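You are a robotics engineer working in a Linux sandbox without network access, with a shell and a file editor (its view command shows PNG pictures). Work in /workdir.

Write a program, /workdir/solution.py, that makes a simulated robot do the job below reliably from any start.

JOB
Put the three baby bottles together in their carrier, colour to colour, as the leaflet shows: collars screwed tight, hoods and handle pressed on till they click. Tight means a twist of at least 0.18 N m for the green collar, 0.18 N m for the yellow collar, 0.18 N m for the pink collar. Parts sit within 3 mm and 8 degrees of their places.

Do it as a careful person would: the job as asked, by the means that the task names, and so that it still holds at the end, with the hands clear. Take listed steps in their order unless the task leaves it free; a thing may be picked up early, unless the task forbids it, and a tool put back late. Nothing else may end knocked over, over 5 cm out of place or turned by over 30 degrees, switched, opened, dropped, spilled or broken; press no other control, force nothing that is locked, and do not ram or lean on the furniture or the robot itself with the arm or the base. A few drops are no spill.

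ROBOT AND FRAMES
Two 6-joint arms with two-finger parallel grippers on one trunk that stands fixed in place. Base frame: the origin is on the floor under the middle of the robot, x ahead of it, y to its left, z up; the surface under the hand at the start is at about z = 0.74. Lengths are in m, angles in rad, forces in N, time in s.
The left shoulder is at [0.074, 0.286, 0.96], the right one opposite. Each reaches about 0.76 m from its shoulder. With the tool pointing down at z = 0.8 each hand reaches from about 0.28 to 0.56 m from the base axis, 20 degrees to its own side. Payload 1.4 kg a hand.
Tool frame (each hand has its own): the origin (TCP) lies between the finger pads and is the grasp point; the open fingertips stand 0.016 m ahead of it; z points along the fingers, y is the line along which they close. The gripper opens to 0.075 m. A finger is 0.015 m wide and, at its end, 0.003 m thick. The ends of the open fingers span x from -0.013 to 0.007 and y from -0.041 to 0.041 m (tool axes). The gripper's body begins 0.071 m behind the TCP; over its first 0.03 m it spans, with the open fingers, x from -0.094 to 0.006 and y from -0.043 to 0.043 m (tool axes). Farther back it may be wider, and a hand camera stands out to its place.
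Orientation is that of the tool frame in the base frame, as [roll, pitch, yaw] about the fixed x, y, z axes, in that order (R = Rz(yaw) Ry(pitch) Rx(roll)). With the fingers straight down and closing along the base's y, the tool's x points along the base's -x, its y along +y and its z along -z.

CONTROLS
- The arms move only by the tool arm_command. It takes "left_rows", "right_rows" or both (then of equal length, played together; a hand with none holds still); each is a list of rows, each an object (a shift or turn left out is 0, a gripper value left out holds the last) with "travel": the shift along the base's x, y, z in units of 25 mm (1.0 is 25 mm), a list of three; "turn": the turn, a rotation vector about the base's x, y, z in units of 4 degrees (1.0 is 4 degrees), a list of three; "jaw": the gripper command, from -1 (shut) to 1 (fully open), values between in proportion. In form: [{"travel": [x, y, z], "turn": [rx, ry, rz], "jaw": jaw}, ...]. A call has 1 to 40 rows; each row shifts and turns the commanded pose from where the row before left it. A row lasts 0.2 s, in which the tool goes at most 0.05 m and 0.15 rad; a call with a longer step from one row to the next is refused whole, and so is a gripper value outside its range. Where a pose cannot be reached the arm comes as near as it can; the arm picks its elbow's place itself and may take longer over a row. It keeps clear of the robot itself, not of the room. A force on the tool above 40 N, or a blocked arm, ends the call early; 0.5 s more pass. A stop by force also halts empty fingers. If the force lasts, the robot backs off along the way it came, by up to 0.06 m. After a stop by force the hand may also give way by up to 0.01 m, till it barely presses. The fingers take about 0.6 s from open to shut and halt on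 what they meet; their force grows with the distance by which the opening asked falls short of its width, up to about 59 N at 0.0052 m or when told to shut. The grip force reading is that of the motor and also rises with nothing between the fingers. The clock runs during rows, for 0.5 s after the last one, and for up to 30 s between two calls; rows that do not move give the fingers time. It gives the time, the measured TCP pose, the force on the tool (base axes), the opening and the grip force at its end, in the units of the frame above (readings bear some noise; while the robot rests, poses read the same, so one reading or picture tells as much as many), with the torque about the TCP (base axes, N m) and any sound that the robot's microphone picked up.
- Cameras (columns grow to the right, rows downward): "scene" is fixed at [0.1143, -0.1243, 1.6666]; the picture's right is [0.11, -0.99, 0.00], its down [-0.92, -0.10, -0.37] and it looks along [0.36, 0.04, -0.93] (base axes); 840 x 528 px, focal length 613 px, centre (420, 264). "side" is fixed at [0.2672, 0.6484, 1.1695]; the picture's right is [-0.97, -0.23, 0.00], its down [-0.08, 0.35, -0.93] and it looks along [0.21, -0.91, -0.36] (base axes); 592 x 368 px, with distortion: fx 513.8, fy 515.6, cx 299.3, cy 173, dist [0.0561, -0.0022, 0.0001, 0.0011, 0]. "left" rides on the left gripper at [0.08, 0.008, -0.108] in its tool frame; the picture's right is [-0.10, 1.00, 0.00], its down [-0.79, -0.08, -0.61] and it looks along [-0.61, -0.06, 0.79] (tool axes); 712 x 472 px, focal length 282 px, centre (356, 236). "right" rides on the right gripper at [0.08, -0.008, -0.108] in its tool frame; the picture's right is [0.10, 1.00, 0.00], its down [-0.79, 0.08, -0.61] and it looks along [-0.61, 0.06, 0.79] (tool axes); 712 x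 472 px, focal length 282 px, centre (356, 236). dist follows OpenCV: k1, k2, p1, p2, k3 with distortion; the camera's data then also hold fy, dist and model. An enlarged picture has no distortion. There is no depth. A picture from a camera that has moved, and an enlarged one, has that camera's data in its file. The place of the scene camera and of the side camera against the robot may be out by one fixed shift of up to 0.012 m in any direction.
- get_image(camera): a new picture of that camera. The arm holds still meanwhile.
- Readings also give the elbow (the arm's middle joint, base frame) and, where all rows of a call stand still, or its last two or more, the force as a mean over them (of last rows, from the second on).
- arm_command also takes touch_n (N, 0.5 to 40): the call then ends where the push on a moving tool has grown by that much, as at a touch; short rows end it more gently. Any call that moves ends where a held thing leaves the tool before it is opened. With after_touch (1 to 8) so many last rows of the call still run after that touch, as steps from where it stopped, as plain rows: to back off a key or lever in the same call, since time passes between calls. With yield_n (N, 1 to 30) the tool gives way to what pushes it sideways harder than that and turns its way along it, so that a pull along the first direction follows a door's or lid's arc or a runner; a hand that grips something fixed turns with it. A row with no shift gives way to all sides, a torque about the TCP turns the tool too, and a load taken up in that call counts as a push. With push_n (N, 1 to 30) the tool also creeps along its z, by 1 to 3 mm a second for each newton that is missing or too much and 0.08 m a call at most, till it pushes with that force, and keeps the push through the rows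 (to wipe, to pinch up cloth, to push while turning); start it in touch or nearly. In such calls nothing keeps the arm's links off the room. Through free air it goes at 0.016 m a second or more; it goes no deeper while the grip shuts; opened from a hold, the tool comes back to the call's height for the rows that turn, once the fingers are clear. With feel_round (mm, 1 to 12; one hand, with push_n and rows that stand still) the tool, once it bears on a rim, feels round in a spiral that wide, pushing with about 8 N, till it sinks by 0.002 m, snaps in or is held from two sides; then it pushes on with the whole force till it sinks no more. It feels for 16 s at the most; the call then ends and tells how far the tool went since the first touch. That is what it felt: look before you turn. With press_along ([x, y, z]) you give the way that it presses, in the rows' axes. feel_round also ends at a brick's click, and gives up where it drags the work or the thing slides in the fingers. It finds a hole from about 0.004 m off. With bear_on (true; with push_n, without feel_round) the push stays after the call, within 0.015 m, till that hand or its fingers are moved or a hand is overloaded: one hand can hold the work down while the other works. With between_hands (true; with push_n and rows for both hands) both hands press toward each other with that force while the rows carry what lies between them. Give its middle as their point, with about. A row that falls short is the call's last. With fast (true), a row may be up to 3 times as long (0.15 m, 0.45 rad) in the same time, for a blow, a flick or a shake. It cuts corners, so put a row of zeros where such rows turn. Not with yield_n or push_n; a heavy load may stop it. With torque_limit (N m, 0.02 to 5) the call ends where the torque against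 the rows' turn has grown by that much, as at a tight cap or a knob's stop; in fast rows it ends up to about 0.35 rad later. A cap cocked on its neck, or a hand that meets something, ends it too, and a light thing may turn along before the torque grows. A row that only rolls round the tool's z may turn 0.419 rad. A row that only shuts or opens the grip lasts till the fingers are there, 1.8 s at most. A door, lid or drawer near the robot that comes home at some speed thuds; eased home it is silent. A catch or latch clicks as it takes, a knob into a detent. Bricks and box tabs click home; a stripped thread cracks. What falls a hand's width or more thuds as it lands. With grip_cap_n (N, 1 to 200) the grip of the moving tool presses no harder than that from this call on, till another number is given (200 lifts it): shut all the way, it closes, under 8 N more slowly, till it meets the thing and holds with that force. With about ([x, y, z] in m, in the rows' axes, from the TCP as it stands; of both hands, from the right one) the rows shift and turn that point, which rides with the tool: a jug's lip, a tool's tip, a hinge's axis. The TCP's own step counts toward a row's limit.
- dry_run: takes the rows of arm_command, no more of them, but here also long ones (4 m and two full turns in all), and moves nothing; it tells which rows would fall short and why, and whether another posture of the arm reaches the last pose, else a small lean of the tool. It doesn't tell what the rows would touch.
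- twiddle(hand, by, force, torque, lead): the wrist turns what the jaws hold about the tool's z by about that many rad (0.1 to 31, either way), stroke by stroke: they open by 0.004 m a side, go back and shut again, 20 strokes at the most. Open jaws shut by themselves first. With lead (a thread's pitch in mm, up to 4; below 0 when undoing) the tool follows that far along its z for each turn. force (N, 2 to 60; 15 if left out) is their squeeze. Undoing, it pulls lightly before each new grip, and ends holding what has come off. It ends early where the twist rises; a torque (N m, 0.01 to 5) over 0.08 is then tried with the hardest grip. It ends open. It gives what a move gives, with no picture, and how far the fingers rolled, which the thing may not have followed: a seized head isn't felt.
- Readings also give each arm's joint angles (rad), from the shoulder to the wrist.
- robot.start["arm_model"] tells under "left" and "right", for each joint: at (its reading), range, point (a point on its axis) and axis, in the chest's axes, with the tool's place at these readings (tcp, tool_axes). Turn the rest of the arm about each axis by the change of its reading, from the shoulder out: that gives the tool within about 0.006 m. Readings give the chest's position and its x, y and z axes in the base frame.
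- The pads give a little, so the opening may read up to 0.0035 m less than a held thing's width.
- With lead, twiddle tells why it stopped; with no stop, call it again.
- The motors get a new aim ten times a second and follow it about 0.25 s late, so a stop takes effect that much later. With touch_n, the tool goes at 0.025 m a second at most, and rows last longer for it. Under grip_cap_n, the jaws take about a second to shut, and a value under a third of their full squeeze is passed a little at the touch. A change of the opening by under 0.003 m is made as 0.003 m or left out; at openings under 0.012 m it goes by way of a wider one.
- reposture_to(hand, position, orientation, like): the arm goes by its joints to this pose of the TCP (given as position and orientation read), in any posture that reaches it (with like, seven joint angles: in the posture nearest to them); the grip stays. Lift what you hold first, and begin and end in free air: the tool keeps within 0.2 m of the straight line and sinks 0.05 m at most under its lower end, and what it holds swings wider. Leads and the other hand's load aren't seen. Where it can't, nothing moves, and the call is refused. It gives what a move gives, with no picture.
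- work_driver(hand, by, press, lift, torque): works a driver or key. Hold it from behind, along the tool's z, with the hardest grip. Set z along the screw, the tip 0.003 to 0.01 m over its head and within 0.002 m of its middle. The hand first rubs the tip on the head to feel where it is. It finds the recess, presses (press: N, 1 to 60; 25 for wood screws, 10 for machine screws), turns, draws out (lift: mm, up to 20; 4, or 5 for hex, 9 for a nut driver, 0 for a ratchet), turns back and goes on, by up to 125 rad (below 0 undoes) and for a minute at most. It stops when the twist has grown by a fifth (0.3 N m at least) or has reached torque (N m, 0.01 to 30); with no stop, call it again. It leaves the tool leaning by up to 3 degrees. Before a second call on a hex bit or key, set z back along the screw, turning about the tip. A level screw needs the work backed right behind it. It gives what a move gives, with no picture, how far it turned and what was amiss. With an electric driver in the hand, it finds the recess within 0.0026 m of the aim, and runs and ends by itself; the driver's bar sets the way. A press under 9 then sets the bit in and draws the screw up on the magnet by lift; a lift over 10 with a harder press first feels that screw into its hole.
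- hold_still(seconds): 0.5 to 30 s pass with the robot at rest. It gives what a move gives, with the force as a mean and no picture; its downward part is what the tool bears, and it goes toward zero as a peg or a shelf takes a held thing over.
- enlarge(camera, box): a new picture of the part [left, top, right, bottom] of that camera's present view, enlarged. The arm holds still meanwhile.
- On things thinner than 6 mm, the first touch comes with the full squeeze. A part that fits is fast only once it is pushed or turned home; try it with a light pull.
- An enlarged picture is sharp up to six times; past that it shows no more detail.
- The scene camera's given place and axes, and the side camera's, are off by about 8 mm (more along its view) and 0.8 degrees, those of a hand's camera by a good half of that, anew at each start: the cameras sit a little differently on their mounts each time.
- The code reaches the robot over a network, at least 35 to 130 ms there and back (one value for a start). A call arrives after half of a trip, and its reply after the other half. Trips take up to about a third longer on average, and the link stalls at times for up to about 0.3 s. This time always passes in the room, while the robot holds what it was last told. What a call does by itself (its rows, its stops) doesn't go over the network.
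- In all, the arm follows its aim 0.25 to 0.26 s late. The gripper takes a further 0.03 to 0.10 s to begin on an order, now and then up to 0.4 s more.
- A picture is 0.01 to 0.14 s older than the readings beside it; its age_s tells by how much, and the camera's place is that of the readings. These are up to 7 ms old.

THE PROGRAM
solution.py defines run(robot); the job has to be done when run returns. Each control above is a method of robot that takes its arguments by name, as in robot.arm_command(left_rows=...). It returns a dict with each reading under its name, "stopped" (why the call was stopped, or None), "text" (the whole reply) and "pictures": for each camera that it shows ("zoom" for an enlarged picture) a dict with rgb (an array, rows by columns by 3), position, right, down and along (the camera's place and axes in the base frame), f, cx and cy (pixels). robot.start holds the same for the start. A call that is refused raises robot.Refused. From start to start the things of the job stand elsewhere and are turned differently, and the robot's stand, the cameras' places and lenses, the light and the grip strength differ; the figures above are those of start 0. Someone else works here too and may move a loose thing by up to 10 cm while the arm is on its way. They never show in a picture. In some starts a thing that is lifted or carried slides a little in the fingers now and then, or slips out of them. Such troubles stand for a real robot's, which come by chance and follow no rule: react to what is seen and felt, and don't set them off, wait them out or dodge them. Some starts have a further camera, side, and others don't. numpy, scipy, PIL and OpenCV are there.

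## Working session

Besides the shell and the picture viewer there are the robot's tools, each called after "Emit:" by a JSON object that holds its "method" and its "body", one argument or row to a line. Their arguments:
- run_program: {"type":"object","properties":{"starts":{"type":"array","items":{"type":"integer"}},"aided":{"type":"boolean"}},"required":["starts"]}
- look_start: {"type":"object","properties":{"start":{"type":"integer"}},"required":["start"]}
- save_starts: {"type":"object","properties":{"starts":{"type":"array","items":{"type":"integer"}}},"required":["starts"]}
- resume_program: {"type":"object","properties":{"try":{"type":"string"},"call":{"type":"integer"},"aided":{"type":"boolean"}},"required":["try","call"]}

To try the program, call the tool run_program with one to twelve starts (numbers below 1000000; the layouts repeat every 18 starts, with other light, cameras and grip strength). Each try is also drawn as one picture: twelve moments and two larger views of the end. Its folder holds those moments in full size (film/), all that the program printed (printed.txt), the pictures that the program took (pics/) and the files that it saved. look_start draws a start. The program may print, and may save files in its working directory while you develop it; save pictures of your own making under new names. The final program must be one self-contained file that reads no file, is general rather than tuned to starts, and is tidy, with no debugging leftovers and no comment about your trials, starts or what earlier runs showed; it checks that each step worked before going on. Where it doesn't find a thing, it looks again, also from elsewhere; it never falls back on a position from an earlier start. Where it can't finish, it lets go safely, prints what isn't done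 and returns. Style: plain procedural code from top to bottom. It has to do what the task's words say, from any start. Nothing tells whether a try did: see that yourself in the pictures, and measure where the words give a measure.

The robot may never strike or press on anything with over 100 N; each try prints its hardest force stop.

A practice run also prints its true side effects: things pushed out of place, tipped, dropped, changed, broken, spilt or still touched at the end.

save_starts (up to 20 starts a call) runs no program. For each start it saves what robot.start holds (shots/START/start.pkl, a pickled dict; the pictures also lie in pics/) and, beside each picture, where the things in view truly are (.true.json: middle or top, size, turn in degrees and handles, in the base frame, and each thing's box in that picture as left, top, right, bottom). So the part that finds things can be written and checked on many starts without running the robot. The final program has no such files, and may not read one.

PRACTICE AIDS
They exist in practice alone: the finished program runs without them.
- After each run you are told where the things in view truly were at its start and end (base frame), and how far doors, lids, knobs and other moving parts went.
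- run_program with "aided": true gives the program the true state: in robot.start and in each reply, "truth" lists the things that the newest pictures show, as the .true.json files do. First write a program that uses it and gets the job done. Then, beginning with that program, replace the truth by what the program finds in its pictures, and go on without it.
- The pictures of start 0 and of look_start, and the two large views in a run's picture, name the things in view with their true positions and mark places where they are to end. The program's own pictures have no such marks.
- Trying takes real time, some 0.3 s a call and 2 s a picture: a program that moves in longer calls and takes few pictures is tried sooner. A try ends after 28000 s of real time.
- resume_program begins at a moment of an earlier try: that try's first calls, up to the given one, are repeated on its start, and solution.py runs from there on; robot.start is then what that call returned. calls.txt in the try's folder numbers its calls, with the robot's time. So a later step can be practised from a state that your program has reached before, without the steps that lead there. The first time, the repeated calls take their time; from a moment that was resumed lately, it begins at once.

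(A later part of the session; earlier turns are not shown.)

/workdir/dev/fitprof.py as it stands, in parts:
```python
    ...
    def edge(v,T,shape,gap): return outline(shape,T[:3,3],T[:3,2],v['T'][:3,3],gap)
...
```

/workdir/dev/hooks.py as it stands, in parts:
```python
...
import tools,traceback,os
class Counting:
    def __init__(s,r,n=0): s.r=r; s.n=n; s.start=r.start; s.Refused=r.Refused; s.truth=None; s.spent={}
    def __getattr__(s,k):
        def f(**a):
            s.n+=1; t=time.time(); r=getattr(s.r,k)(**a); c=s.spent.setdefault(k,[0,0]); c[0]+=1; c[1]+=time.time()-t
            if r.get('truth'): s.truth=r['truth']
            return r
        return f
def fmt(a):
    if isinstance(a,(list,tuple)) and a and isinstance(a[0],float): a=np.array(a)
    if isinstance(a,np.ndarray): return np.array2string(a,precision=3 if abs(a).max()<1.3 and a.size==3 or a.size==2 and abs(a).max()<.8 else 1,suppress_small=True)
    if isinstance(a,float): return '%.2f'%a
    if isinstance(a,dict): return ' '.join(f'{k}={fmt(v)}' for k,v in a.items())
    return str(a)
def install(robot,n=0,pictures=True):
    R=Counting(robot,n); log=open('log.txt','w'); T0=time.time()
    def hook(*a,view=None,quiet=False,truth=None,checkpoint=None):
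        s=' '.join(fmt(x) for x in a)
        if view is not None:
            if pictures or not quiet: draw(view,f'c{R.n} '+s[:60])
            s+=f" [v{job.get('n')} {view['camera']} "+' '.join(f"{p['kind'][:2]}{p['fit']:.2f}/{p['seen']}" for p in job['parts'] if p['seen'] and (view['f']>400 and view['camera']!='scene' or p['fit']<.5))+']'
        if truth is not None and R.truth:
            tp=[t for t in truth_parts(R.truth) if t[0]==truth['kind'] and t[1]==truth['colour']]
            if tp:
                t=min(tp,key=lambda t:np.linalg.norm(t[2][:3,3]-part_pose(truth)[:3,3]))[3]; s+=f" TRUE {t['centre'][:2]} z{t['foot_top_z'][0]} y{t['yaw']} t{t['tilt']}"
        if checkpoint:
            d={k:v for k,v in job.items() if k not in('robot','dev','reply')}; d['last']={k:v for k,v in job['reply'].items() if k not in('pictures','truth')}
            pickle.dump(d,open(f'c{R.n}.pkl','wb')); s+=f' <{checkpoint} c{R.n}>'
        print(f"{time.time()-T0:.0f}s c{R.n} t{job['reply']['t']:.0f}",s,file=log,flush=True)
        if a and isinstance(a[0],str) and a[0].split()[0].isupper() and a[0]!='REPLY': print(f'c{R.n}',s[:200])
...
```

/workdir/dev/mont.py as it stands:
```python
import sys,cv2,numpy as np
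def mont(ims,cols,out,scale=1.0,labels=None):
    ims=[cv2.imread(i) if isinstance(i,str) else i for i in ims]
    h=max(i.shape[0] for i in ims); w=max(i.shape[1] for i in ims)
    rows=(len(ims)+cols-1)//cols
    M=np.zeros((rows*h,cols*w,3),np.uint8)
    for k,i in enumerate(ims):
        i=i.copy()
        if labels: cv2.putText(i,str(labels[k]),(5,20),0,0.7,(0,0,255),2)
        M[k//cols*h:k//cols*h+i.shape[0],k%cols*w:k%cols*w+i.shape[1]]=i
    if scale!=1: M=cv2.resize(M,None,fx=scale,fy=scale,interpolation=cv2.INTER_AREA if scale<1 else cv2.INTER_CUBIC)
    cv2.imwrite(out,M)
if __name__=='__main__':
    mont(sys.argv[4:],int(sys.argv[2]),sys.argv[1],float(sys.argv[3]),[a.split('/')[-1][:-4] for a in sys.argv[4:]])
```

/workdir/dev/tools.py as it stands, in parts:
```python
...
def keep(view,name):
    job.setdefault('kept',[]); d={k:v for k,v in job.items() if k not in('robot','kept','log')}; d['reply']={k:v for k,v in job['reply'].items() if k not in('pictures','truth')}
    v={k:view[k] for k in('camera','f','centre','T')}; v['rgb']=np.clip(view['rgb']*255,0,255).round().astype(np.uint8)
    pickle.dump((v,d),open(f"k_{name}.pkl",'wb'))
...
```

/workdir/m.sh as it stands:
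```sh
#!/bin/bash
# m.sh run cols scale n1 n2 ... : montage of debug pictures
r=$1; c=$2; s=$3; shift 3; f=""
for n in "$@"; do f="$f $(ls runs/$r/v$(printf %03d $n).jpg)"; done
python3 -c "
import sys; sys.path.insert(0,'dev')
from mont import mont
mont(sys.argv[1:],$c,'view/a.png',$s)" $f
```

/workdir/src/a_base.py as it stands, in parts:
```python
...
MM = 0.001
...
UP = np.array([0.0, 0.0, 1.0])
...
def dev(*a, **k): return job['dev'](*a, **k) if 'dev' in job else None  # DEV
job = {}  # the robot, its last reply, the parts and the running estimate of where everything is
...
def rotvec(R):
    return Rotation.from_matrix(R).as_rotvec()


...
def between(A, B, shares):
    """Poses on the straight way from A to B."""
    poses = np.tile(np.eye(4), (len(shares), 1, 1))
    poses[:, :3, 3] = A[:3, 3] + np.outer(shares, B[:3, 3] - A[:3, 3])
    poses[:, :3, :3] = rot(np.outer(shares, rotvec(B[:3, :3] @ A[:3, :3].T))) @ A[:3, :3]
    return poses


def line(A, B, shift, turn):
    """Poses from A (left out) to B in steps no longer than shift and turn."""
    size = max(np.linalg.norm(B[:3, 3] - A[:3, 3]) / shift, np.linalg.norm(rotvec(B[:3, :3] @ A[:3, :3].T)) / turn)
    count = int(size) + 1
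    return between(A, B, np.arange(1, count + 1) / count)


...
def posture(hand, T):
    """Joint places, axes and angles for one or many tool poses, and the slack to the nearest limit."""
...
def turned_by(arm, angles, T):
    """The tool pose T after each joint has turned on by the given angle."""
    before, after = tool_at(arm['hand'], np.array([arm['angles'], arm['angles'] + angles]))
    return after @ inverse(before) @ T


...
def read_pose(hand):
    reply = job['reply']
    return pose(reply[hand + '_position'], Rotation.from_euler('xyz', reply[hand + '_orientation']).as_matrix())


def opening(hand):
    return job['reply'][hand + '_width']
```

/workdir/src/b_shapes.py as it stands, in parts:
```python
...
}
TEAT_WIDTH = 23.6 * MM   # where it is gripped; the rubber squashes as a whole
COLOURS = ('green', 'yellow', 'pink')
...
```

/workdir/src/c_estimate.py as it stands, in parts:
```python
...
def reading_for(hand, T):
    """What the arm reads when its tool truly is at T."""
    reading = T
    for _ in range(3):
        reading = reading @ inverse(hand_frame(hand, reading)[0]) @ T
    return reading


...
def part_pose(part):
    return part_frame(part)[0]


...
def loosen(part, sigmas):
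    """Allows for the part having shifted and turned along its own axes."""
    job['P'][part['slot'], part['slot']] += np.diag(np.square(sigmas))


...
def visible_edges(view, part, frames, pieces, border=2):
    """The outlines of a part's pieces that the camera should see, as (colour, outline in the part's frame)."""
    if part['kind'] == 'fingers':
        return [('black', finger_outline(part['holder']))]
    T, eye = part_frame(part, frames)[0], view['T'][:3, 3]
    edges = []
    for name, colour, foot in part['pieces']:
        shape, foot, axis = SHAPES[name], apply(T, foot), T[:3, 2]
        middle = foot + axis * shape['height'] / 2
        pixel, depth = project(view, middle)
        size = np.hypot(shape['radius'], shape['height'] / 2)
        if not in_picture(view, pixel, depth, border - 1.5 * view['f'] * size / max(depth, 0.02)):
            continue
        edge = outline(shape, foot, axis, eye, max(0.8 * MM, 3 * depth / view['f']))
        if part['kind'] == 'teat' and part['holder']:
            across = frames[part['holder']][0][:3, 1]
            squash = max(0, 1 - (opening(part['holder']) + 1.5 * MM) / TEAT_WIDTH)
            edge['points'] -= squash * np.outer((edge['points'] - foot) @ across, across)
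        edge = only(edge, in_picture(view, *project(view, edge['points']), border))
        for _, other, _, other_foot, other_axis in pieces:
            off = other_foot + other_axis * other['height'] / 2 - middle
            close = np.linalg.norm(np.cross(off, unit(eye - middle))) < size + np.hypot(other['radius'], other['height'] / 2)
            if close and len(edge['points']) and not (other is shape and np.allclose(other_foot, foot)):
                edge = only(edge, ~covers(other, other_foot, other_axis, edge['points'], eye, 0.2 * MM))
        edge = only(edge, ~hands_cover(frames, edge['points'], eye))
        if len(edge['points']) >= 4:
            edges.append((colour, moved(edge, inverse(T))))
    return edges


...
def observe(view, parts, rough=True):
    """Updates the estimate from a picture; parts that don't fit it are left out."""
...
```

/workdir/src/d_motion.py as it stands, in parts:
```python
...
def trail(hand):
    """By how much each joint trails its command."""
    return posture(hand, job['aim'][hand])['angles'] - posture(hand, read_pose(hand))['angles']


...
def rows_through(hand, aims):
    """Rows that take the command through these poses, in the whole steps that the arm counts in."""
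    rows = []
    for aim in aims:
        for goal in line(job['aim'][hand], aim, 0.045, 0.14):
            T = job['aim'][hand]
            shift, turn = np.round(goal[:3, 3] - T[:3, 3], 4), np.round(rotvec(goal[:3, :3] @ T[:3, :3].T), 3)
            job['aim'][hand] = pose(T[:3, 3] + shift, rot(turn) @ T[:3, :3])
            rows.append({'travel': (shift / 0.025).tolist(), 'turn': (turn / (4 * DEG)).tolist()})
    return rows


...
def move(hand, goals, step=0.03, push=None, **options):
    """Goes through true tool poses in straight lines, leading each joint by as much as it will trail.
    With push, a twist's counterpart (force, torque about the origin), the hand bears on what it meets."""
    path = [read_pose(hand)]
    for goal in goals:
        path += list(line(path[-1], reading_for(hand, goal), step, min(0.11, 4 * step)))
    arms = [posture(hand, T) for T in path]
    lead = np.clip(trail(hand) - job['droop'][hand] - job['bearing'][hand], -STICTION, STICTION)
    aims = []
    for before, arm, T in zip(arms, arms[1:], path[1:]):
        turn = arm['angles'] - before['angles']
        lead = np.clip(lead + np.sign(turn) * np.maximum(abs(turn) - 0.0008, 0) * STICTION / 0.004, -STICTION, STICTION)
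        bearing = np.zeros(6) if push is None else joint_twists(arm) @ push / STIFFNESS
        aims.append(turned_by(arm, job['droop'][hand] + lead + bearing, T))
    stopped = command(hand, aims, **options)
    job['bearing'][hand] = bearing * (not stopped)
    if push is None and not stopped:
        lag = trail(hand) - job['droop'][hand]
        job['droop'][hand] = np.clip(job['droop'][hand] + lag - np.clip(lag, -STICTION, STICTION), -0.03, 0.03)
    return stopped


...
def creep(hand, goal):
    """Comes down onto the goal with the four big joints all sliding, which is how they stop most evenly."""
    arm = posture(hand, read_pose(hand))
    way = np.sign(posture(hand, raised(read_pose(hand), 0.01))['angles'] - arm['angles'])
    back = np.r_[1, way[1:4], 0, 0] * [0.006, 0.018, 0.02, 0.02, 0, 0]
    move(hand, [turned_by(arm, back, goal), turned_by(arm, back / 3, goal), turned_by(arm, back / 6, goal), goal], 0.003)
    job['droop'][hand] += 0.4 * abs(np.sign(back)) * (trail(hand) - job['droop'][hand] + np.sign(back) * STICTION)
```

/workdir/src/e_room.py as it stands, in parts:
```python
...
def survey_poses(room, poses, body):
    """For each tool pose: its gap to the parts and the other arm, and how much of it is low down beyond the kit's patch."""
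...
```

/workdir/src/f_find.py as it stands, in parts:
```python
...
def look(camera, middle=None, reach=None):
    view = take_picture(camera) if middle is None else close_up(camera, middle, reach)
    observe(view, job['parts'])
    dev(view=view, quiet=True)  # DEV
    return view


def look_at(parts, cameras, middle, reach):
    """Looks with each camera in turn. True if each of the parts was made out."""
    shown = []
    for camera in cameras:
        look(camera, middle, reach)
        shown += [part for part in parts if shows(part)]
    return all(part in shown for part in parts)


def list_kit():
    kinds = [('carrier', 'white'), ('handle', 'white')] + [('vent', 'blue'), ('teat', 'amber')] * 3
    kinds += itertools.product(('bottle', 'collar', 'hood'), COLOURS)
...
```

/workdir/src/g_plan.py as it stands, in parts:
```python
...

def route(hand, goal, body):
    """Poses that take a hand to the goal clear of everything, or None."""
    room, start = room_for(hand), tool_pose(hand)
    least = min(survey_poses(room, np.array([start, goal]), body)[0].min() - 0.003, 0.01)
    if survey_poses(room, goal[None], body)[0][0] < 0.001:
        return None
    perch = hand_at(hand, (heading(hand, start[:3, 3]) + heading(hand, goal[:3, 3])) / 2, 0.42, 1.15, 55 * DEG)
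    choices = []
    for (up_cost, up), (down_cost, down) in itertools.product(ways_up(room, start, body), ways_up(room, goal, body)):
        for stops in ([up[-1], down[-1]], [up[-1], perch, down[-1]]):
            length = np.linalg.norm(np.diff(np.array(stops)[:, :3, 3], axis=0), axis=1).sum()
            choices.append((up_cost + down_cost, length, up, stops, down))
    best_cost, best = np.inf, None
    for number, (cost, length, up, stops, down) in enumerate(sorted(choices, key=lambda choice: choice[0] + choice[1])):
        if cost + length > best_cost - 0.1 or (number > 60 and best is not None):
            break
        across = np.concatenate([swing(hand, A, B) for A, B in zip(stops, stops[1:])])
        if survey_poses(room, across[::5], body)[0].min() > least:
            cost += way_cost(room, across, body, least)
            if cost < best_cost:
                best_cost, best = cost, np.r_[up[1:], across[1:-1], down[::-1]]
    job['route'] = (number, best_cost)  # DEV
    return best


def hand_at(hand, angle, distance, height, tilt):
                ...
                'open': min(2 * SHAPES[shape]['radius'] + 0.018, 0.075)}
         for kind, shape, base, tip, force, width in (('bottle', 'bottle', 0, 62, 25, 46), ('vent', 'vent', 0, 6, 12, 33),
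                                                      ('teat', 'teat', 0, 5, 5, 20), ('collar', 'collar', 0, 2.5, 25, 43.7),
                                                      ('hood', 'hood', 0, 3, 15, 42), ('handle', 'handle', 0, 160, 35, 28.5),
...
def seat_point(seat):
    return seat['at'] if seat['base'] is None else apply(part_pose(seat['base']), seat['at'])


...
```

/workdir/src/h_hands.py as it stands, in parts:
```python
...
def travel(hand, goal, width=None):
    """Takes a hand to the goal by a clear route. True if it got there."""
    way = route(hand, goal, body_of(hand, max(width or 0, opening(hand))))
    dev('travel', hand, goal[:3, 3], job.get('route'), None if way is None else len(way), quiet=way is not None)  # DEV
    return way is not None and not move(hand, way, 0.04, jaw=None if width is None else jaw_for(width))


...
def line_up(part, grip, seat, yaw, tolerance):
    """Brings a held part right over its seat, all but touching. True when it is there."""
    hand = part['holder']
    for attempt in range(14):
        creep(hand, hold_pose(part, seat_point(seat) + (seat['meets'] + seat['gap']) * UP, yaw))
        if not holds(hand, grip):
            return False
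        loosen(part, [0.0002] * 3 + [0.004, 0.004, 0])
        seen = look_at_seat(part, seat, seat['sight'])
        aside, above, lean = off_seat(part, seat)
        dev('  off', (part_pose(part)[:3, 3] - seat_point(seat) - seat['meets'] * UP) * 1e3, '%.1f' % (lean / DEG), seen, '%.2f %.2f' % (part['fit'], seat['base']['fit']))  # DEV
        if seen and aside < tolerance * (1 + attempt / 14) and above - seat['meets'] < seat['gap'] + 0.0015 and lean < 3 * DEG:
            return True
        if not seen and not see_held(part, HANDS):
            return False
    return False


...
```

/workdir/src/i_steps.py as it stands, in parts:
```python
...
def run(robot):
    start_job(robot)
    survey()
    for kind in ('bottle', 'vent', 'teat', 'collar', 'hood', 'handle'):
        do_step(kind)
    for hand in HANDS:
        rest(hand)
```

Emit:
{"method": "run_program", "body": {
  "starts": [14],
  "aided": true
}}

```text
start 14: the program ran to its end; ended at 633 s after 343 calls; force stops 0; side effects: none; picture: runs/036_start14/film.png
truly, at the start (base frame, m): bottle carrier middle [0.482, 0.045, 0.753], turned -90.0 degrees; green baby bottle middle [0.507, 0.219, 0.796], turned -77.0 degrees; vent insert middle [0.314, 0.021, 0.749], turned 17.0 degrees; bottle teat middle [0.299, 0.11, 0.758], turned 38.0 degrees; yellow baby bottle middle [0.42, 0.273, 0.796], turned -113.0 degrees; vent insert middle [0.217, 0.057, 0.749], turned 160.0 degrees; bottle teat middle [0.285, 0.287, 0.758], turned 87.0 degrees; pink baby bottle middle [0.295, 0.196, 0.796], turned -144.0 degrees; vent insert middle [0.414, -0.161, 0.749], turned -56.0 degrees; bottle teat middle [0.38, 0.104, 0.758], turned 17.0 degrees; green collar middle [0.366, -0.057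, 0.749], turned 76.0 degrees; green hood middle [0.51, -0.124, 0.763], turned 103.0 degrees; yellow collar middle [0.376, 0.173, 0.749], turned 90.0 degrees; yellow hood middle [0.306, -0.174, 0.763], turned 180.0 degrees; pink collar middle [0.584, 0.127, 0.749], turned 86.0 degrees; pink hood middle [0.279, -0.042, 0.763], turned -74.0 degrees
truly, at the end (base frame, m): bottle carrier middle [0.482, 0.045, 0.753], turned -90.0 degrees; green baby bottle middle [0.462, 0.121, 0.803], turned -103.0 degrees; vent insert middle [0.462, 0.12, 0.857], turned 51.0 degrees; bottle teat middle [0.462, -0.032, 0.879], turned 4.0 degrees; yellow baby bottle middle [0.462, 0.045, 0.803], turned 149.0 degrees; vent insert middle [0.462, -0.031, 0.857], turned 71.0 degrees; bottle teat middle [0.462, 0.12, 0.879], turned 24.0 degrees; pink baby bottle middle [0.463, -0.031, 0.803], turned 176.0 degrees; vent insert middle [0.462, 0.045, 0.857], turned -47.0 degrees; bottle teat middle [0.462, 0.045, 0.879], turned 47.0 degrees; green collar middle [0.366, -0.057, 0.749], turned 76.0 degrees; green hood middle [0.51, -0.124, 0.763], turned 103.0 degrees; yellow collar middle [0.376, 0.173, 0.749], turned 90.0 degrees; yellow hood middle [0.306, -0.174, 0.763], turned 180.0 degrees; pink collar middle [0.584, 0.127, 0.749], turned 86.0 degrees; pink hood middle [0.279, -0.042, 0.763], turned -74.0 degrees
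c207 NOT HELD 0.03 4.40 0.96
c210 FORGET amber teat [0.298 0.109 0.74 ]
c299 NOT HELD 0.03 6.90 0.87
c302 FORGET amber teat [0.282 0.287 0.74 ]
Traceback (most recent call last):
  File "/workdir/dev/hooks.py", line 40, in guarded
    try: f(R)
         ~^^^
  File "/workdir/src/i_steps.py", line 322, in run
    do_step(kind)
    ~~~~~~~^^^^^^
  File "/workdir/src/i_steps.py", line 314, in do_step
    fit(part, seat, carry)
    ~~~^^^^^^^^^^^^^^^^^^^
  File "/workdir/src/i_steps.py", line 275, in fit
    raise RuntimeError('drop')
RuntimeError: drop

real 609s calls 343 {'get_image': (18, 11), 'arm_command': (172, 385), 'enlarge': (153, 118)} cpu 91
```

```bash
cd /workdir; cat > lg.sh <<'E'
#!/bin/bash
# lg.sh run [from-call] [to-call] : log without picture lines
f=$(ls -d runs/$1* | head -1)/log.txt
awk -v a=${2:-0} -v b=${3:-99999} '{c=substr($2,2)+0; if(c>=a&&c<=b)print}' $f | grep -v -E "${SKIP:-^[0-9]+s c[0-9]+ t[0-9]+ +(\[v|tried|travel)}" | sed 's/np.float64//g; s/  */ /g' | cut -c1-${W:-170}
E
chmod +x lg.sh; ./lg.sh 036 | head -150
```

```text
35s c23 t56 == next pink bottle [0.293 0.196] right 0.8 <bottle c23>
44s c29 t73 at pink bottle right tilt 36 turn 10 miss [0.508 1.016 0.954] 0.69
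48s c33 t76 held [38.5 0.1 66.1] [1.3 4.1] 0.05 0.69
61s c37 t89 <over c37>
66s c40 t93 off [ 0.4 -1.7 4.3] 0.2 True 0.55 0.83
71s c43 t96 off [-0.3 1.8 2. ] 0.1 True 0.52 0.86
75s c46 t100 off [-1. 0.6 4.8] 0.1 True 0.51 0.82
80s c49 t104 off [-0.3 0.7 4.5] 0.2 True 0.50 0.83
82s c50 t106 lowered -0.8 [-0.7 0.5 2.3]
84s c53 t107 stood pink bottle True 0.2 -0.0 0.1 TRUE [0.463, -0.031] z0.747 y176.0 t0
85s c54 t110 == next green bottle [0.505 0.219] left 1.3 <bottle c54>
95s c63 t129 at green bottle left tilt 33 turn 10 miss [ 0.7 -1.4 1.7] 0.67
98s c66 t132 held [36.2 -0.3 69.5] [ 3.1 -0.5] 0.05 0.74
109s c70 t143 <over c70>
113s c73 t146 off [0.3 0.2 3.1] 0.5 True 0.73 0.81
115s c74 t149 lowered 1.0 [ 2. -0.5 1.5]
118s c77 t150 stood green bottle True 0.2 0.2 0.2 TRUE [0.462, 0.121] z0.747 y-103.0 t0
119s c78 t153 == next yellow bottle [0.417 0.272] left 1.9 <bottle c78>
128s c86 t171 at yellow bottle left tilt 27 turn 40 miss [-1.7 0. -0.7] 0.80
131s c89 t174 held [34. -0.2 72.7] [-0.559 -0.083] 0.05 0.74
146s c93 t190 <over c93>
151s c96 t193 off [-0.5 -3.1 5.1] 0.6 True 0.76 0.86
155s c99 t197 off [-0.3 0.1 3.2] 0.3 True 0.75 0.87
157s c100 t199 lowered -0.4 [-0.5 0.7 1.6]
160s c103 t200 stood yellow bottle True 0.8 -0.0 0.3 TRUE [0.462, 0.045] z0.747 y149.0 t0
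162s c104 t203 == next blue vent [0.312 0.02 ] left 1.1 <vent c104>
172s c110 t221 at blue vent left tilt 33 turn -20 miss [ 0.837 0.635 -0.043] 0.99
175s c113 t224 held [ 5.8 -0.1 21.7] [ 0.305 -0.458] 0.03 0.89
186s c117 t238 <over c117>
189s c120 t241 off [-0.2 2.3 1.3] 0.1 True 0.78 0.76
193s c123 t244 off [-0.4 2.6 1.1] 0.2 True 0.84 0.78
196s c126 t248 off [0.12 0.151 1.249] 0.1 True 0.84 0.78
199s c129 t249 dropped blue vent True 0.3 1.1 0.3 0.97 TRUE [0.462, 0.121] z0.848 y50.0 t0
200s c130 t251 == next blue vent [ 0.412 -0.163] left 1.1 <vent c130>
209s c136 t268 at blue vent left tilt 33 turn -10 miss [ 0.058 0.733 -0.142] 0.96
212s c139 t272 held [ 4.6 -0.2 20. ] [ 0.649 -0.589] 0.03 0.89
225s c143 t286 <over c143>
229s c146 t290 off [1.8 0.6 0.4] 0.3 True 0.89 0.86
233s c149 t293 off [0.647 1.293 0.67 ] 0.2 True 0.93 0.88
238s c152 t296 off [-1.4 0.8 -0.4] 0.5 True 0.83 0.83
242s c155 t300 off [ 0.8 -0.1 1.3] 0.2 True 0.91 0.88
246s c158 t303 off [-1.298 1.107 -0.586] 0.3 True 0.83 0.81
251s c161 t307 off [-1.8 1.1 0.6] 0.3 True 0.91 0.86
256s c164 t311 off [0.2 0.4 1.3] 0.1 True 0.94 0.87
258s c167 t312 dropped blue vent True 0.3 0.8 0.2 1.00 TRUE [0.463, 0.045] z0.848 y-47.0 t0
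260s c168 t314 == next blue vent [0.215 0.056] right 3.3 <vent c168>
270s c175 t332 at blue vent right tilt 39 turn 70 miss [ 0.1 -1.3 0.6] 0.93
273s c178 t336 held [ 8.9 0.2 21.2] [0.189 0.28 ] 0.03 0.98
286s c182 t351 <over c182>
290s c185 t354 off [ 1. -0.2 3.6] 0.2 True 0.52 0.89
294s c188 t357 off [ 0.6 -1.7 0.4] 0.3 True 0.47 0.72
299s c191 t361 off [0.7 0.6 1.5] 0.3 True 0.46 0.85
303s c194 t364 off [-0.517 -0.344 0.37 ] 0.0 True 0.48 0.72
306s c197 t366 dropped blue vent True 0.2 0.6 0.3 0.94 TRUE [0.462, -0.031] z0.848 y72.0 t0
308s c198 t368 == next amber teat [0.297 0.109] right 1.1 <teat c198>
318s c206 t386 at amber teat right tilt 24 turn 10 miss [-0.8 -1.4 0.6] 0.96
319s c207 t388 NOT HELD 0.03 4.40 0.96
321s c210 t392 FORGET amber teat [0.298 0.109 0.74 ]
337s c216 t405 searched scene [] [v92 scene ]
337s c216 t405 == next amber teat [0.297 0.11 ] right 1.1 <teat c216>
349s c223 t429 at amber teat right tilt 24 turn 10 miss [ 0.1 -0.5 1.6] 0.98
353s c226 t433 held [ 7. 0. 20.6] [0.33 0.129] 0.02 0.91
366s c230 t446 <over c230>
371s c233 t450 off [ 0.997 -1.233 0.716] 0.2 True 0.88 0.86
376s c236 t454 off [-1.6 -0.8 -0.7] 0.0 True 0.89 0.88
382s c239 t458 off [0.5 2.3 0.4] 0.1 True 0.91 0.85
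388s c242 t461 off [-0. 1.4 -0.9] 0.3 True 0.91 0.76
395s c245 t465 off [-1.8 -0.3 -0.6] 0.5 True 0.90 0.80
401s c248 t469 off [ 0.8 -1.5 0.3] 0.3 True 0.90 0.80
407s c251 t473 off [ 0.457 -0.794 0.837] 0.2 True 0.89 0.78
413s c254 t476 off [-2.2 -0.1 -0.4] 0.2 True 0.89 0.78
420s c257 t481 off [-0.3 1.5 2.4] 0.3 True 0.90 0.77
425s c260 t484 off [-0.933 0.145 0.464] 0.2 True 0.91 0.78
429s c263 t486 dropped amber teat True 0.6 0.4 0.1 0.95 TRUE [0.462, -0.032] z0.861 y4.0 t0
430s c264 t488 == next amber teat [0.378 0.103] right 1.4 <teat c264>
444s c270 t505 at amber teat right tilt 33 turn -20 miss [ 0.413 -0.701 -1.157] 0.99
448s c273 t509 held [ 5.1 0.3 23.2] [-0.308 -0.566] 0.02 0.92
464s c277 t522 <over c277>
470s c280 t525 off [-0.443 0.454 -1.01 ] 0.2 True 0.89 0.78
476s c283 t529 off [-1.7 0. 0.6] 0.1 True 0.82 0.86
481s c286 t533 off [-0.4 0.4 2.2] 0.1 True 0.85 0.81
486s c289 t535 dropped amber teat True 0.4 0.3 0.1 0.95 TRUE [0.462, 0.045] z0.861 y47.0 t0
487s c290 t537 == next amber teat [0.282 0.286] right 3.8 <teat c290>
499s c298 t553 at amber teat right tilt 45 turn 30 miss [0.6 0.3 1.9] 0.87
500s c299 t556 NOT HELD 0.03 6.90 0.87
503s c302 t559 FORGET amber teat [0.282 0.287 0.74 ]
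521s c308 t572 searched scene [] [v135 scene ]
521s c308 t572 == next amber teat [0.28 0.288] right 4.1 <teat c308>
537s c316 t597 at amber teat right tilt 45 turn 30 miss [-0.758 -0.791 0.931] 0.86
543s c319 t601 held [10.6 0.3 21.9] [1.4 1.2] 0.02 0.82
557s c323 t610 <over c323>
565s c326 t613 off [-0.492 -0.692 -0.967] 0.5 False 0.95 0.47
578s c331 t618 off [-0.033 -0.935 -1.147] 0.3 True 0.96 0.45
585s c334 t622 off [ 0.9 -0.5 1.9] 0.2 True 0.95 0.42
593s c337 t626 off [ 1.173 0.236 -0.227] 0.2 True 0.95 0.45
602s c340 t630 off [ 0.135 -0.62 -1.272] 0.2 True 0.95 0.46
609s c343 t632 dropped amber teat False 0.6 0.1 0.1 0.95 TRUE [0.462, 0.12] z0.861 y24.0 t0
Traceback (most recent call last):
 File "/workdir/dev/hooks.py", line 40, in guarded
 try: f(R)
 ~^^^
 File "/workdir/src/i_steps.py", line 322, in run
 do_step(kind)
 ~~~~~~~^^^^^^
 File "/workdir/src/i_steps.py", line 314, in do_step
 fit(part, seat, carry)
 ~~~^^^^^^^^^^^^^^^^^^^
 File "/workdir/src/i_steps.py", line 275, in fit
 raise RuntimeError('drop')
RuntimeError: drop
```

```bash
cd /workdir; grep -E " c(32[4-6]|39|40|185|184) " runs/036_start14/log.txt | grep "\[v" | cut -c1-150; ./m.sh 036_start14 2 0.9 $(grep -E " c(32[56]|39|40) " runs/036_start14/log.txt | grep -o "\[v[0-9]*" | tr -d '[v')
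```

```text
65s c39 t93  [v11 left co0.89/56 bo0.94/258 ve0.88/42 ha0.83/84 ca0.84/644]
66s c40 t93  [v12 right bo0.55/226 ho0.91/95 co0.97/32 bo0.89/72 ca0.83/870]
289s c184 t354  [v80 left bo0.86/226 ho0.69/52 ve0.94/134 bo0.87/118 ha0.87/369]
290s c185 t354  [v81 right bo0.89/220 bo0.87/110 ve0.52/171 bo0.86/285 ca0.80/41]
562s c325 t613  [v141 left bo0.89/161 bo0.47/176 bo0.88/266 ca0.93/28 te0.99/127]
565s c326 t613  [v142 right co1.00/52 bo0.47/165 bo0.76/75 te0.95/168]
```

View /workdir/view/a.png

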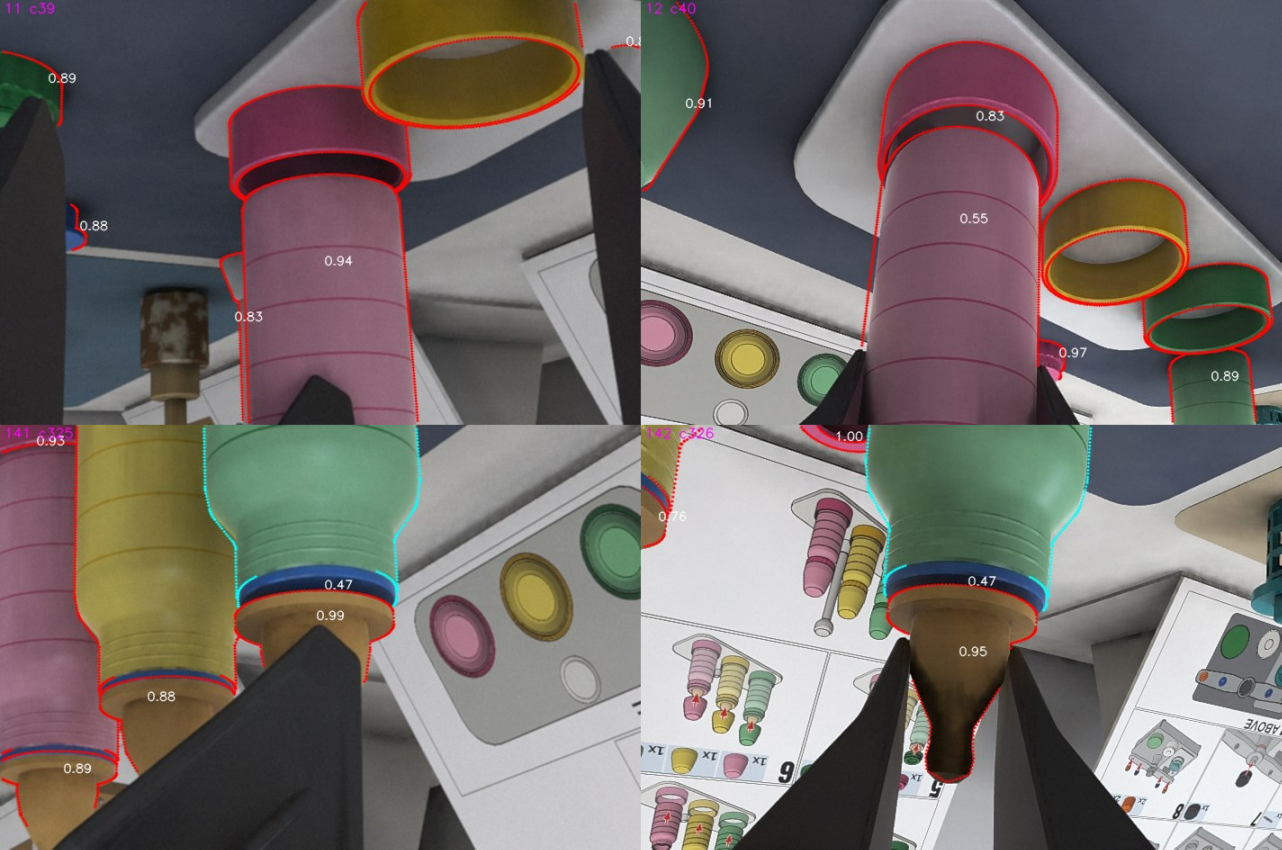

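```bash
cd /workdir; python3 - <<'E'
import re
def sub(f,a,b,n=1):
    s=open(f).read(); assert a in s,(f,a); open(f,'w').write(s.replace(a,b) if n==0 else s.replace(a,b,n))
sub('src/b_shapes.py',"TEAT_WIDTH = 23.6 * MM   # where it is gripped; the rubber squashes as a whole","SOFT_WIDTHS = {'teat': 22.8 * MM, 'bottle': 48.2 * MM, 'hood': 44.9 * MM}   # these go oval in a grip\nBULGE = [0.5]")
sub('src/c_estimate.py',"""        if part['kind'] == 'teat' and part['holder']:
            across = frames[part['holder']][0][:3, 1]
            squash = max(0, 1 - (opening(part['holder']) + 1.5 * MM) / TEAT_WIDTH)
            edge['points'] -= squash * np.outer((edge['points'] - foot) @ across, across)
""","""        if part['holder'] and name in SOFT_WIDTHS and len(part['pieces']) == 1:
            across = frames[part['holder']][0][:3, 1]
            squash = max(0, 1 - (opening(part['holder']) + 0.7 * MM) / SOFT_WIDTHS[name])
            for way, change in ((across, -squash), (np.cross(axis, across), BULGE[0] * squash)):
                edge['points'] += change * np.outer((edge['points'] - foot) @ way, way)
""")
sub('src/f_find.py',"""    for camera in cameras:
        look(camera, middle, reach)
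        shown +=""","""    for camera in cameras:
        view = look(camera, middle, reach)
        for part in parts:
            if part['seen'] >= 30 and part['fit'] < 0.6:
                loosen(part, [0.001, 0.001, 0.001 * bool(part['holder']), 0.01, 0.01, 0.01 * (part['kind'] == 'carrier')])
                observe(view, [part])
                dev('  refit', part['name'], part['fit'], quiet=True)  # DEV
        shown +=""")
sub('src/f_find.py',"    dev(view=view, quiet=True)  # DEV","    dev(view=view, quiet=True, keep=any(part['holder'] for part in job['parts']))  # DEV")
sub('dev/hooks.py',"checkpoint=None):","checkpoint=None,keep=False):")
sub('dev/hooks.py',"        if truth is not None and R.truth:","        if keep and KEEP: tools.keep(view,'%03d'%job['n'])\n        if truth is not None and R.truth:")
sub('dev/hooks.py',"class Counting:","KEEP=True\nclass Counting:")
sub('dev/hooks.py',"return '%.2f'%a","return ('%.4f' if abs(a)<.08 else '%.2f')%a")
sub('dev/tools.py',"not in('robot','kept','log')","not in('robot','kept','log','dev')")
sub('src/g_plan.py',"np.r_[up[1:], across[1:-1], down[::-1]]","np.concatenate([paced(room, leg, body) for leg in (up, across, down[::-1])])")
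sub('src/g_plan.py',"def route(",'''def paced(room, poses, body):
    """Thins out the poses of a way, one for each row, so that the hand goes faster the more room it has."""
    pace = np.clip(0.9 * survey_poses(room, poses, body)[0][1:], 0.012, 0.043)
    rows = np.cumsum(np.maximum(np.linalg.norm(np.diff(poses[:, :3, 3], axis=0), axis=1) / pace,
                                np.linalg.norm(rotvec(poses[1:, :3, :3] @ poses[:-1, :3, :3].transpose(0, 2, 1)), axis=1) / pace / 3))
    if not len(rows):
        return poses
    marks = np.interp(np.linspace(0, rows[-1], int(rows[-1]) + 2)[1:], np.r_[0, rows], np.arange(len(poses)))
    return np.array([between(poses[int(mark)], poses[int(np.ceil(mark))], [mark % 1])[0] for mark in marks])


def route(''')
sub('src/g_plan.py',"best_cost, best = cost, np.concatenate([paced(room, leg, body) for leg in (up, across, down[::-1])])","best_cost, best = cost, (up, across, down[::-1])")
sub('src/g_plan.py',"  # DEV\n    return best\n","  # DEV\n    return best and np.concatenate([paced(room, leg, body) for leg in best if len(leg) > 1])\n")
sub('src/h_hands.py',"move(hand, way, 0.04,","move(hand, way, 0.045,")
sub('src/d_motion.py',"min(0.11, 4 * step)","min(0.135, 4 * step)")
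sub('src/d_motion.py',"line(job['aim'][hand], aim, 0.045, 0.14)","line(job['aim'][hand], aim, 0.0495, 0.148)")
sub('src/g_plan.py',"('teat', 'teat', 0, 5, 5, 20)","('teat', 'teat', 0, 6.5, 5, 20)")
sub('src/g_plan.py',"('bottle', 'bottle', 0, 62, 25, 46)","('bottle', 'bottle', 0, 62, 20, 46)")
sub('src/h_hands.py',"""        loosen(part, [0.0002] * 3 + [0.004, 0.004, 0])
""","""        loosen(part, [0.0002] * 3 + [0.004, 0.004, 0])
        loosen(seat['base'], [0.0003, 0.0003, 0, 0, 0, 0])
        dev('  pre', (part_pose(part)[:3, 3] - seat_point(seat) - seat['meets'] * UP) * 1e3, quiet=True)  # DEV
""")
sub('src/d_motion.py',"""    move(hand, [turned_by(arm, back, goal)""","""    want = posture(hand, reading_for(hand, goal))['angles']  # DEV
    move(hand, [turned_by(arm, back, goal)""")
sub('src/d_motion.py',"""    job['droop'][hand] += 0.4""","""    dev('  creep', hand, np.round(want, 2).tolist(), 'miss', np.round((posture(hand, read_pose(hand))['angles'] - want) * 1e3, 1).tolist(), 'trail', np.round(trail(hand) * 1e3, 1).tolist(), quiet=True)  # DEV
    job['droop'][hand] += 0.4""")
sub('dev/hooks.py',"    if isinstance(a,(list,tuple)) and a and isinstance(a[0],float): a=np.array(a)\n","")
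sub('src/i_steps.py',"    for kind in ('bottle', 'vent'","    for kind in ('bottle', 'vent'")
E
cd dev; python3 t_route.py | cut -c1-130 | head -4
```

```text
0 green right (4, np.float64(0.764509121204571)) 19 0.26 | (8, np.float64(0.20964921682158888)) 6 0.32 zmax 0.89 | 0.15 [array([0.
0 yellow right (4, np.float64(0.753113546599311)) 20 0.18 | (61, np.float64(0.6638682535914913)) 13 0.35 zmax 0.92 | 0.25 [array([
0 pink right (30, np.float64(1.1121812837909266)) 24 0.25 | (105, np.float64(1.3703659247650242)) 19 0.43 zmax 0.99 | 0.13 [array(
3 green left (2, np.float64(0.4836782364541649)) 12 0.14 | (9, np.float64(0.22790336223606023)) 7 0.22 zmax 0.89 | 0.10 [array([ 0
```

Emit:
{"method": "run_program", "body": {
  "starts": [14,23,25],
  "aided": true
}}

```text
start 14: the program ran to its end; ended at 1162 s after 728 calls; force stops 0; side effects: bb collar pink is still touched; picture: runs/037_start14/film.png
truly, at the start (base frame, m): bottle carrier middle [0.482, 0.045, 0.753], turned -90.0 degrees; green baby bottle middle [0.507, 0.219, 0.796], turned -77.0 degrees; vent insert middle [0.314, 0.021, 0.749], turned 17.0 degrees; bottle teat middle [0.299, 0.11, 0.758], turned 38.0 degrees; yellow baby bottle middle [0.42, 0.273, 0.796], turned -113.0 degrees; vent insert middle [0.217, 0.057, 0.749], turned 160.0 degrees; bottle teat middle [0.285, 0.287, 0.758], turned 87.0 degrees; pink baby bottle middle [0.295, 0.196, 0.796], turned -144.0 degrees; vent insert middle [0.414, -0.161, 0.749], turned -56.0 degrees; bottle teat middle [0.38, 0.104, 0.758], turned 17.0 degrees; green collar middle [0.366, -0.057, 0.749], turned 76.0 degrees; green hood middle [0.51, -0.124, 0.763], turned 103.0 degrees; yellow collar middle [0.376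, 0.173, 0.749], turned 90.0 degrees; yellow hood middle [0.306, -0.174, 0.763], turned 180.0 degrees; pink collar middle [0.584, 0.127, 0.749], turned 86.0 degrees; pink hood middle [0.279, -0.042, 0.763], turned -74.0 degrees
truly, at the end (base frame, m): bottle carrier middle [0.479, 0.046, 0.753], turned -88.0 degrees; green baby bottle middle [0.457, 0.121, 0.803], turned 6.0 degrees; vent insert middle [0.465, -0.034, 0.857], turned -9.0 degrees; bottle teat middle [0.465, -0.035, 0.88], turned 14.0 degrees; yellow baby bottle middle [0.46, 0.045, 0.803], turned -97.0 degrees; vent insert middle [0.457, 0.121, 0.857], turned -141.0 degrees; bottle teat middle [0.46, 0.045, 0.879], turned 60.0 degrees; pink baby bottle middle [0.463, -0.032, 0.804], turned 177.0 degrees; vent insert middle [0.46, 0.045, 0.857], turned 65.0 degrees; bottle teat middle [0.457, 0.121, 0.879], turned 48.0 degrees; green collar middle [0.457, 0.121, 0.858], turned 148.0 degrees; green hood middle [0.51, -0.124, 0.763], turned 103.0 degrees; yellow collar middle [0.46, 0.045, 0.858], turned 173.0 degrees; yellow hood middle [0.306, -0.174, 0.763], turned 180.0 degrees; pink collar middle [0.465, -0.036, 0.868], turned 63.0 degrees; pink hood middle [0.279, -0.042, 0.763], turned -74.0 degrees
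c286 NOT HELD 0.0439 23.70 0.41
c289 FORGET green collar [ 0.367 -0.058  0.746]
c306 NOT HELD 0.0437 23.30 0.31
c309 FORGET green collar [ 0.364 -0.052  0.743]
c325 NOT HELD 0.0437 23.50 0.29
c328 FORGET green collar [ 0.367 -0.053  0.747]
c339 NOT HELD 0.0000 0.0000 0.41
c341 FORGET green collar [ 0.365 -0.052  0.758]
c354 NOT HELD 0.0000 0.10 0.47
c356 FORGET green collar [ 0.365 -0.052  0.758]
c369 NOT HELD 0.0000 0.10 0.48
c371 FORGET green collar [ 0.365 -0.052  0.758]
c382 NOT HELD 0.0000 0.10 0.46
c384 FORGET green collar [ 0.365 -0.052  0.758]
c399 NOT HELD 0.0437 24.30 0.29
c402 FORGET green collar [ 0.367 -0.051  0.743]
c419 NOT HELD 0.0437 24.00 0.32
c422 FORGET green collar [ 0.363 -0.043  0.743]
Traceback (most recent call last):
  File "/workdir/dev/hooks.py", line 41, in guarded
    try: f(R)
         ~^^^
  File "/workdir/src/i_steps.py", line 322, in run
    do_step(kind)
    ~~~~~~~^^^^^^
  File "/workdir/src/i_steps.py", line 314, in do_step
    fit(part, seat, carry)
    ~~~^^^^^^^^^^^^^^^^^^^
  File "/workdir/src/i_steps.py", line 275, in fit
    raise RuntimeError('drop')
RuntimeError: drop

real 1840s calls 728 {'get_image': (33, 24), 'arm_command': (415, 1340), 'enlarge': (280, 235)} cpu 236

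start 23: the program ran to its end; ended at 257 s after 190 calls; force stops 0; side effects: none; picture: runs/037_start23/film.png
truly, at the start (base frame, m): bottle carrier middle [0.487, 0.12, 0.753], turned -88.0 degrees; green baby bottle middle [0.417, 0.304, 0.796], turned -82.0 degrees; vent insert middle [0.367, 0.105, 0.749], turned -21.0 degrees; bottle teat middle [0.276, 0.133, 0.758], turned 163.0 degrees; yellow baby bottle middle [0.276, 0.054, 0.796], turned 105.0 degrees; vent insert middle [0.238, -0.199, 0.749], turned 172.0 degrees; bottle teat middle [0.377, 0.006, 0.758], turned -56.0 degrees; pink baby bottle middle [0.533, 0.316, 0.796], turned -49.0 degrees; vent insert middle [0.247, -0.109, 0.749], turned 66.0 degrees; bottle teat middle [0.261, 0.2, 0.758], turned -53.0 degrees; green collar middle [0.301, 0.302, 0.749], turned 28.0 degrees; green hood middle [0.554, -0.06, 0.763], turned 124.0 degrees; yellow collar middle [0.376, 0.177, 0.749], turned 49.0 degrees; yellow hood middle [0.366, -0.093, 0.763], turned 70.0 degrees; pink collar middle [0.223, 0.298, 0.749], turned -152.0 degrees; pink hood middle [0.487, -0.146, 0.763], turned 154.0 degrees
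truly, at the end (base frame, m): bottle carrier middle [0.487, 0.12, 0.753], turned -88.0 degrees; green baby bottle middle [0.463, 0.195, 0.803], turned -149.0 degrees; vent insert middle [0.47, 0.044, 0.857], turned -24.0 degrees; bottle teat middle [0.276, 0.133, 0.758], turned 163.0 degrees; yellow baby bottle middle [0.467, 0.119, 0.803], turned 149.0 degrees; vent insert middle [0.464, 0.195, 0.857], turned -101.0 degrees; bottle teat middle [0.377, 0.006, 0.758], turned -56.0 degrees; pink baby bottle middle [0.47, 0.044, 0.803], turned -136.0 degrees; vent insert middle [0.467, 0.119, 0.857], turned 106.0 degrees; bottle teat middle [0.261, 0.2, 0.758], turned -53.0 degrees; green collar middle [0.301, 0.302, 0.749], turned 28.0 degrees; green hood middle [0.554, -0.06, 0.763], turned 124.0 degrees; yellow collar middle [0.376, 0.177, 0.749], turned 49.0 degrees; yellow hood middle [0.366, -0.093, 0.763], turned 70.0 degrees; pink collar middle [0.223, 0.298, 0.749], turned -152.0 degrees; pink hood middle [0.487, -0.146, 0.763], turned 154.0 degrees
Traceback (most recent call last):
  File "/workdir/dev/hooks.py", line 41, in guarded
    try: f(R)
         ~^^^
  File "/workdir/src/i_steps.py", line 322, in run
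    do_step(kind)
    ~~~~~~~^^^^^^
  File "/workdir/src/i_steps.py", line 314, in do_step
    fit(part, seat, carry)
    ~~~^^^^^^^^^^^^^^^^^^^
  File "/workdir/src/i_steps.py", line 275, in fit
    raise RuntimeError('drop')
RuntimeError: drop

real 328s calls 190 {'get_image': (13, 10), 'arm_command': (95, 200), 'enlarge': (82, 64)} cpu 48

start 25: the program ran to its end; ended at 1028 s after 651 calls; force stops 0; side effects: bb collar yellow is still touched; picture: runs/037_start25/film.png
truly, at the start (base frame, m): bottle carrier middle [0.482, -0.053, 0.753], turned -88.0 degrees; green baby bottle middle [0.487, 0.158, 0.796], turned 23.0 degrees; vent insert middle [0.376, -0.046, 0.749], turned -2.0 degrees; bottle teat middle [0.35, 0.033, 0.758], turned 102.0 degrees; yellow baby bottle middle [0.316, 0.112, 0.796], turned 124.0 degrees; vent insert middle [0.288, -0.284, 0.749], turned 139.0 degrees; bottle teat middle [0.243, 0.146, 0.758], turned 3.0 degrees; pink baby bottle middle [0.571, 0.138, 0.796], turned -83.0 degrees; vent insert middle [0.223, -0.232, 0.749], turned -171.0 degrees; bottle teat middle [0.284, -0.006, 0.758], turned -106.0 degrees; green collar middle [0.586, -0.173, 0.749], turned 170.0 degrees; green hood middle [0.57, -0.264, 0.763], turned -15.0 degrees; yellow collar middle [0.292, -0.177, 0.749], turned -174.0 degrees; yellow hood middle [0.48, -0.272, 0.763], turned -55.0 degrees; pink collar middle [0.295, -0.079, 0.749], turned -144.0 degrees; pink hood middle [0.356, -0.298, 0.763], turned 83.0 degrees
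truly, at the end (base frame, m): bottle carrier middle [0.481, -0.054, 0.753], turned -88.0 degrees; green baby bottle middle [0.459, 0.021, 0.803], turned -54.0 degrees; vent insert middle [0.464, -0.132, 0.857], turned 85.0 degrees; bottle teat middle [0.464, -0.132, 0.879], turned 80.0 degrees; yellow baby bottle middle [0.458, -0.058, 0.827], turned -136.0 degrees; vent insert middle [0.459, 0.021, 0.857], turned 172.0 degrees; bottle teat middle [0.46, -0.056, 0.903], turned 25.0 degrees; pink baby bottle middle [0.464, -0.131, 0.803], turned -54.0 degrees; vent insert middle [0.459, -0.057, 0.881], turned 17.0 degrees; bottle teat middle [0.458, 0.021, 0.879], turned -77.0 degrees; green collar middle [0.586, -0.173, 0.749], turned 170.0 degrees; green hood middle [0.57, -0.264, 0.763], turned -15.0 degrees; yellow collar middle [0.459, -0.057, 0.882], turned -63.0 degrees; yellow hood middle [0.48, -0.272, 0.763], turned -55.0 degrees; pink collar middle [0.464, -0.131, 0.858], turned -117.0 degrees; pink hood middle [0.356, -0.298, 0.763], turned 83.0 degrees
c474 NOT HELD 0.0442 21.50 0.32
c477 FORGET yellow collar [ 0.296 -0.175  0.747]
 run
    do_step(kind)
    ~~~~~~~^^^^^^
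  File "/workdir/src/i_steps.py", line 314, in do_step
    fit(part, seat, carry)
    ~~~^^^^^^^^^^^^^^^^^^^
  File "/workdir/src/i_steps.py", line 282, in fit
    fit_collar(part, seat['base'])
    ~~~~~~~~~~^^^^^^^^^^^^^^^^^^^^
  File "/workdir/src/i_steps.py", line 234, in fit_collar
    finish_collar(bottle)
    ~~~~~~~~~~~~~^^^^^^^^
  File "/workdir/src/i_steps.py", line 249, in finish_collar
    raise RuntimeError('put back')
RuntimeError: put back

real 1698s calls 651 {'get_image': (25, 18), 'arm_command': (376, 1305), 'enlarge': (250, 216)} cpu 155
```

```bash
cd /workdir; for d in runs/037*; do echo $d; stat -c '%w %y' $d/log.txt; done; nproc; free -m
```

```text
runs/037_start14
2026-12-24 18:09:13.991757943 +0000 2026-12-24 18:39:54.263835563 +0000
runs/037_start23
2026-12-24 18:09:15.563758009 +0000 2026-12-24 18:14:43.179771828 +0000
runs/037_start25
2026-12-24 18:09:13.323757915 +0000 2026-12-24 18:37:31.639829547 +0000
2
               total        used        free      shared  buff/cache   available
Mem:            3984         271        3789          13          96        3713
Swap:              0           0           0
```

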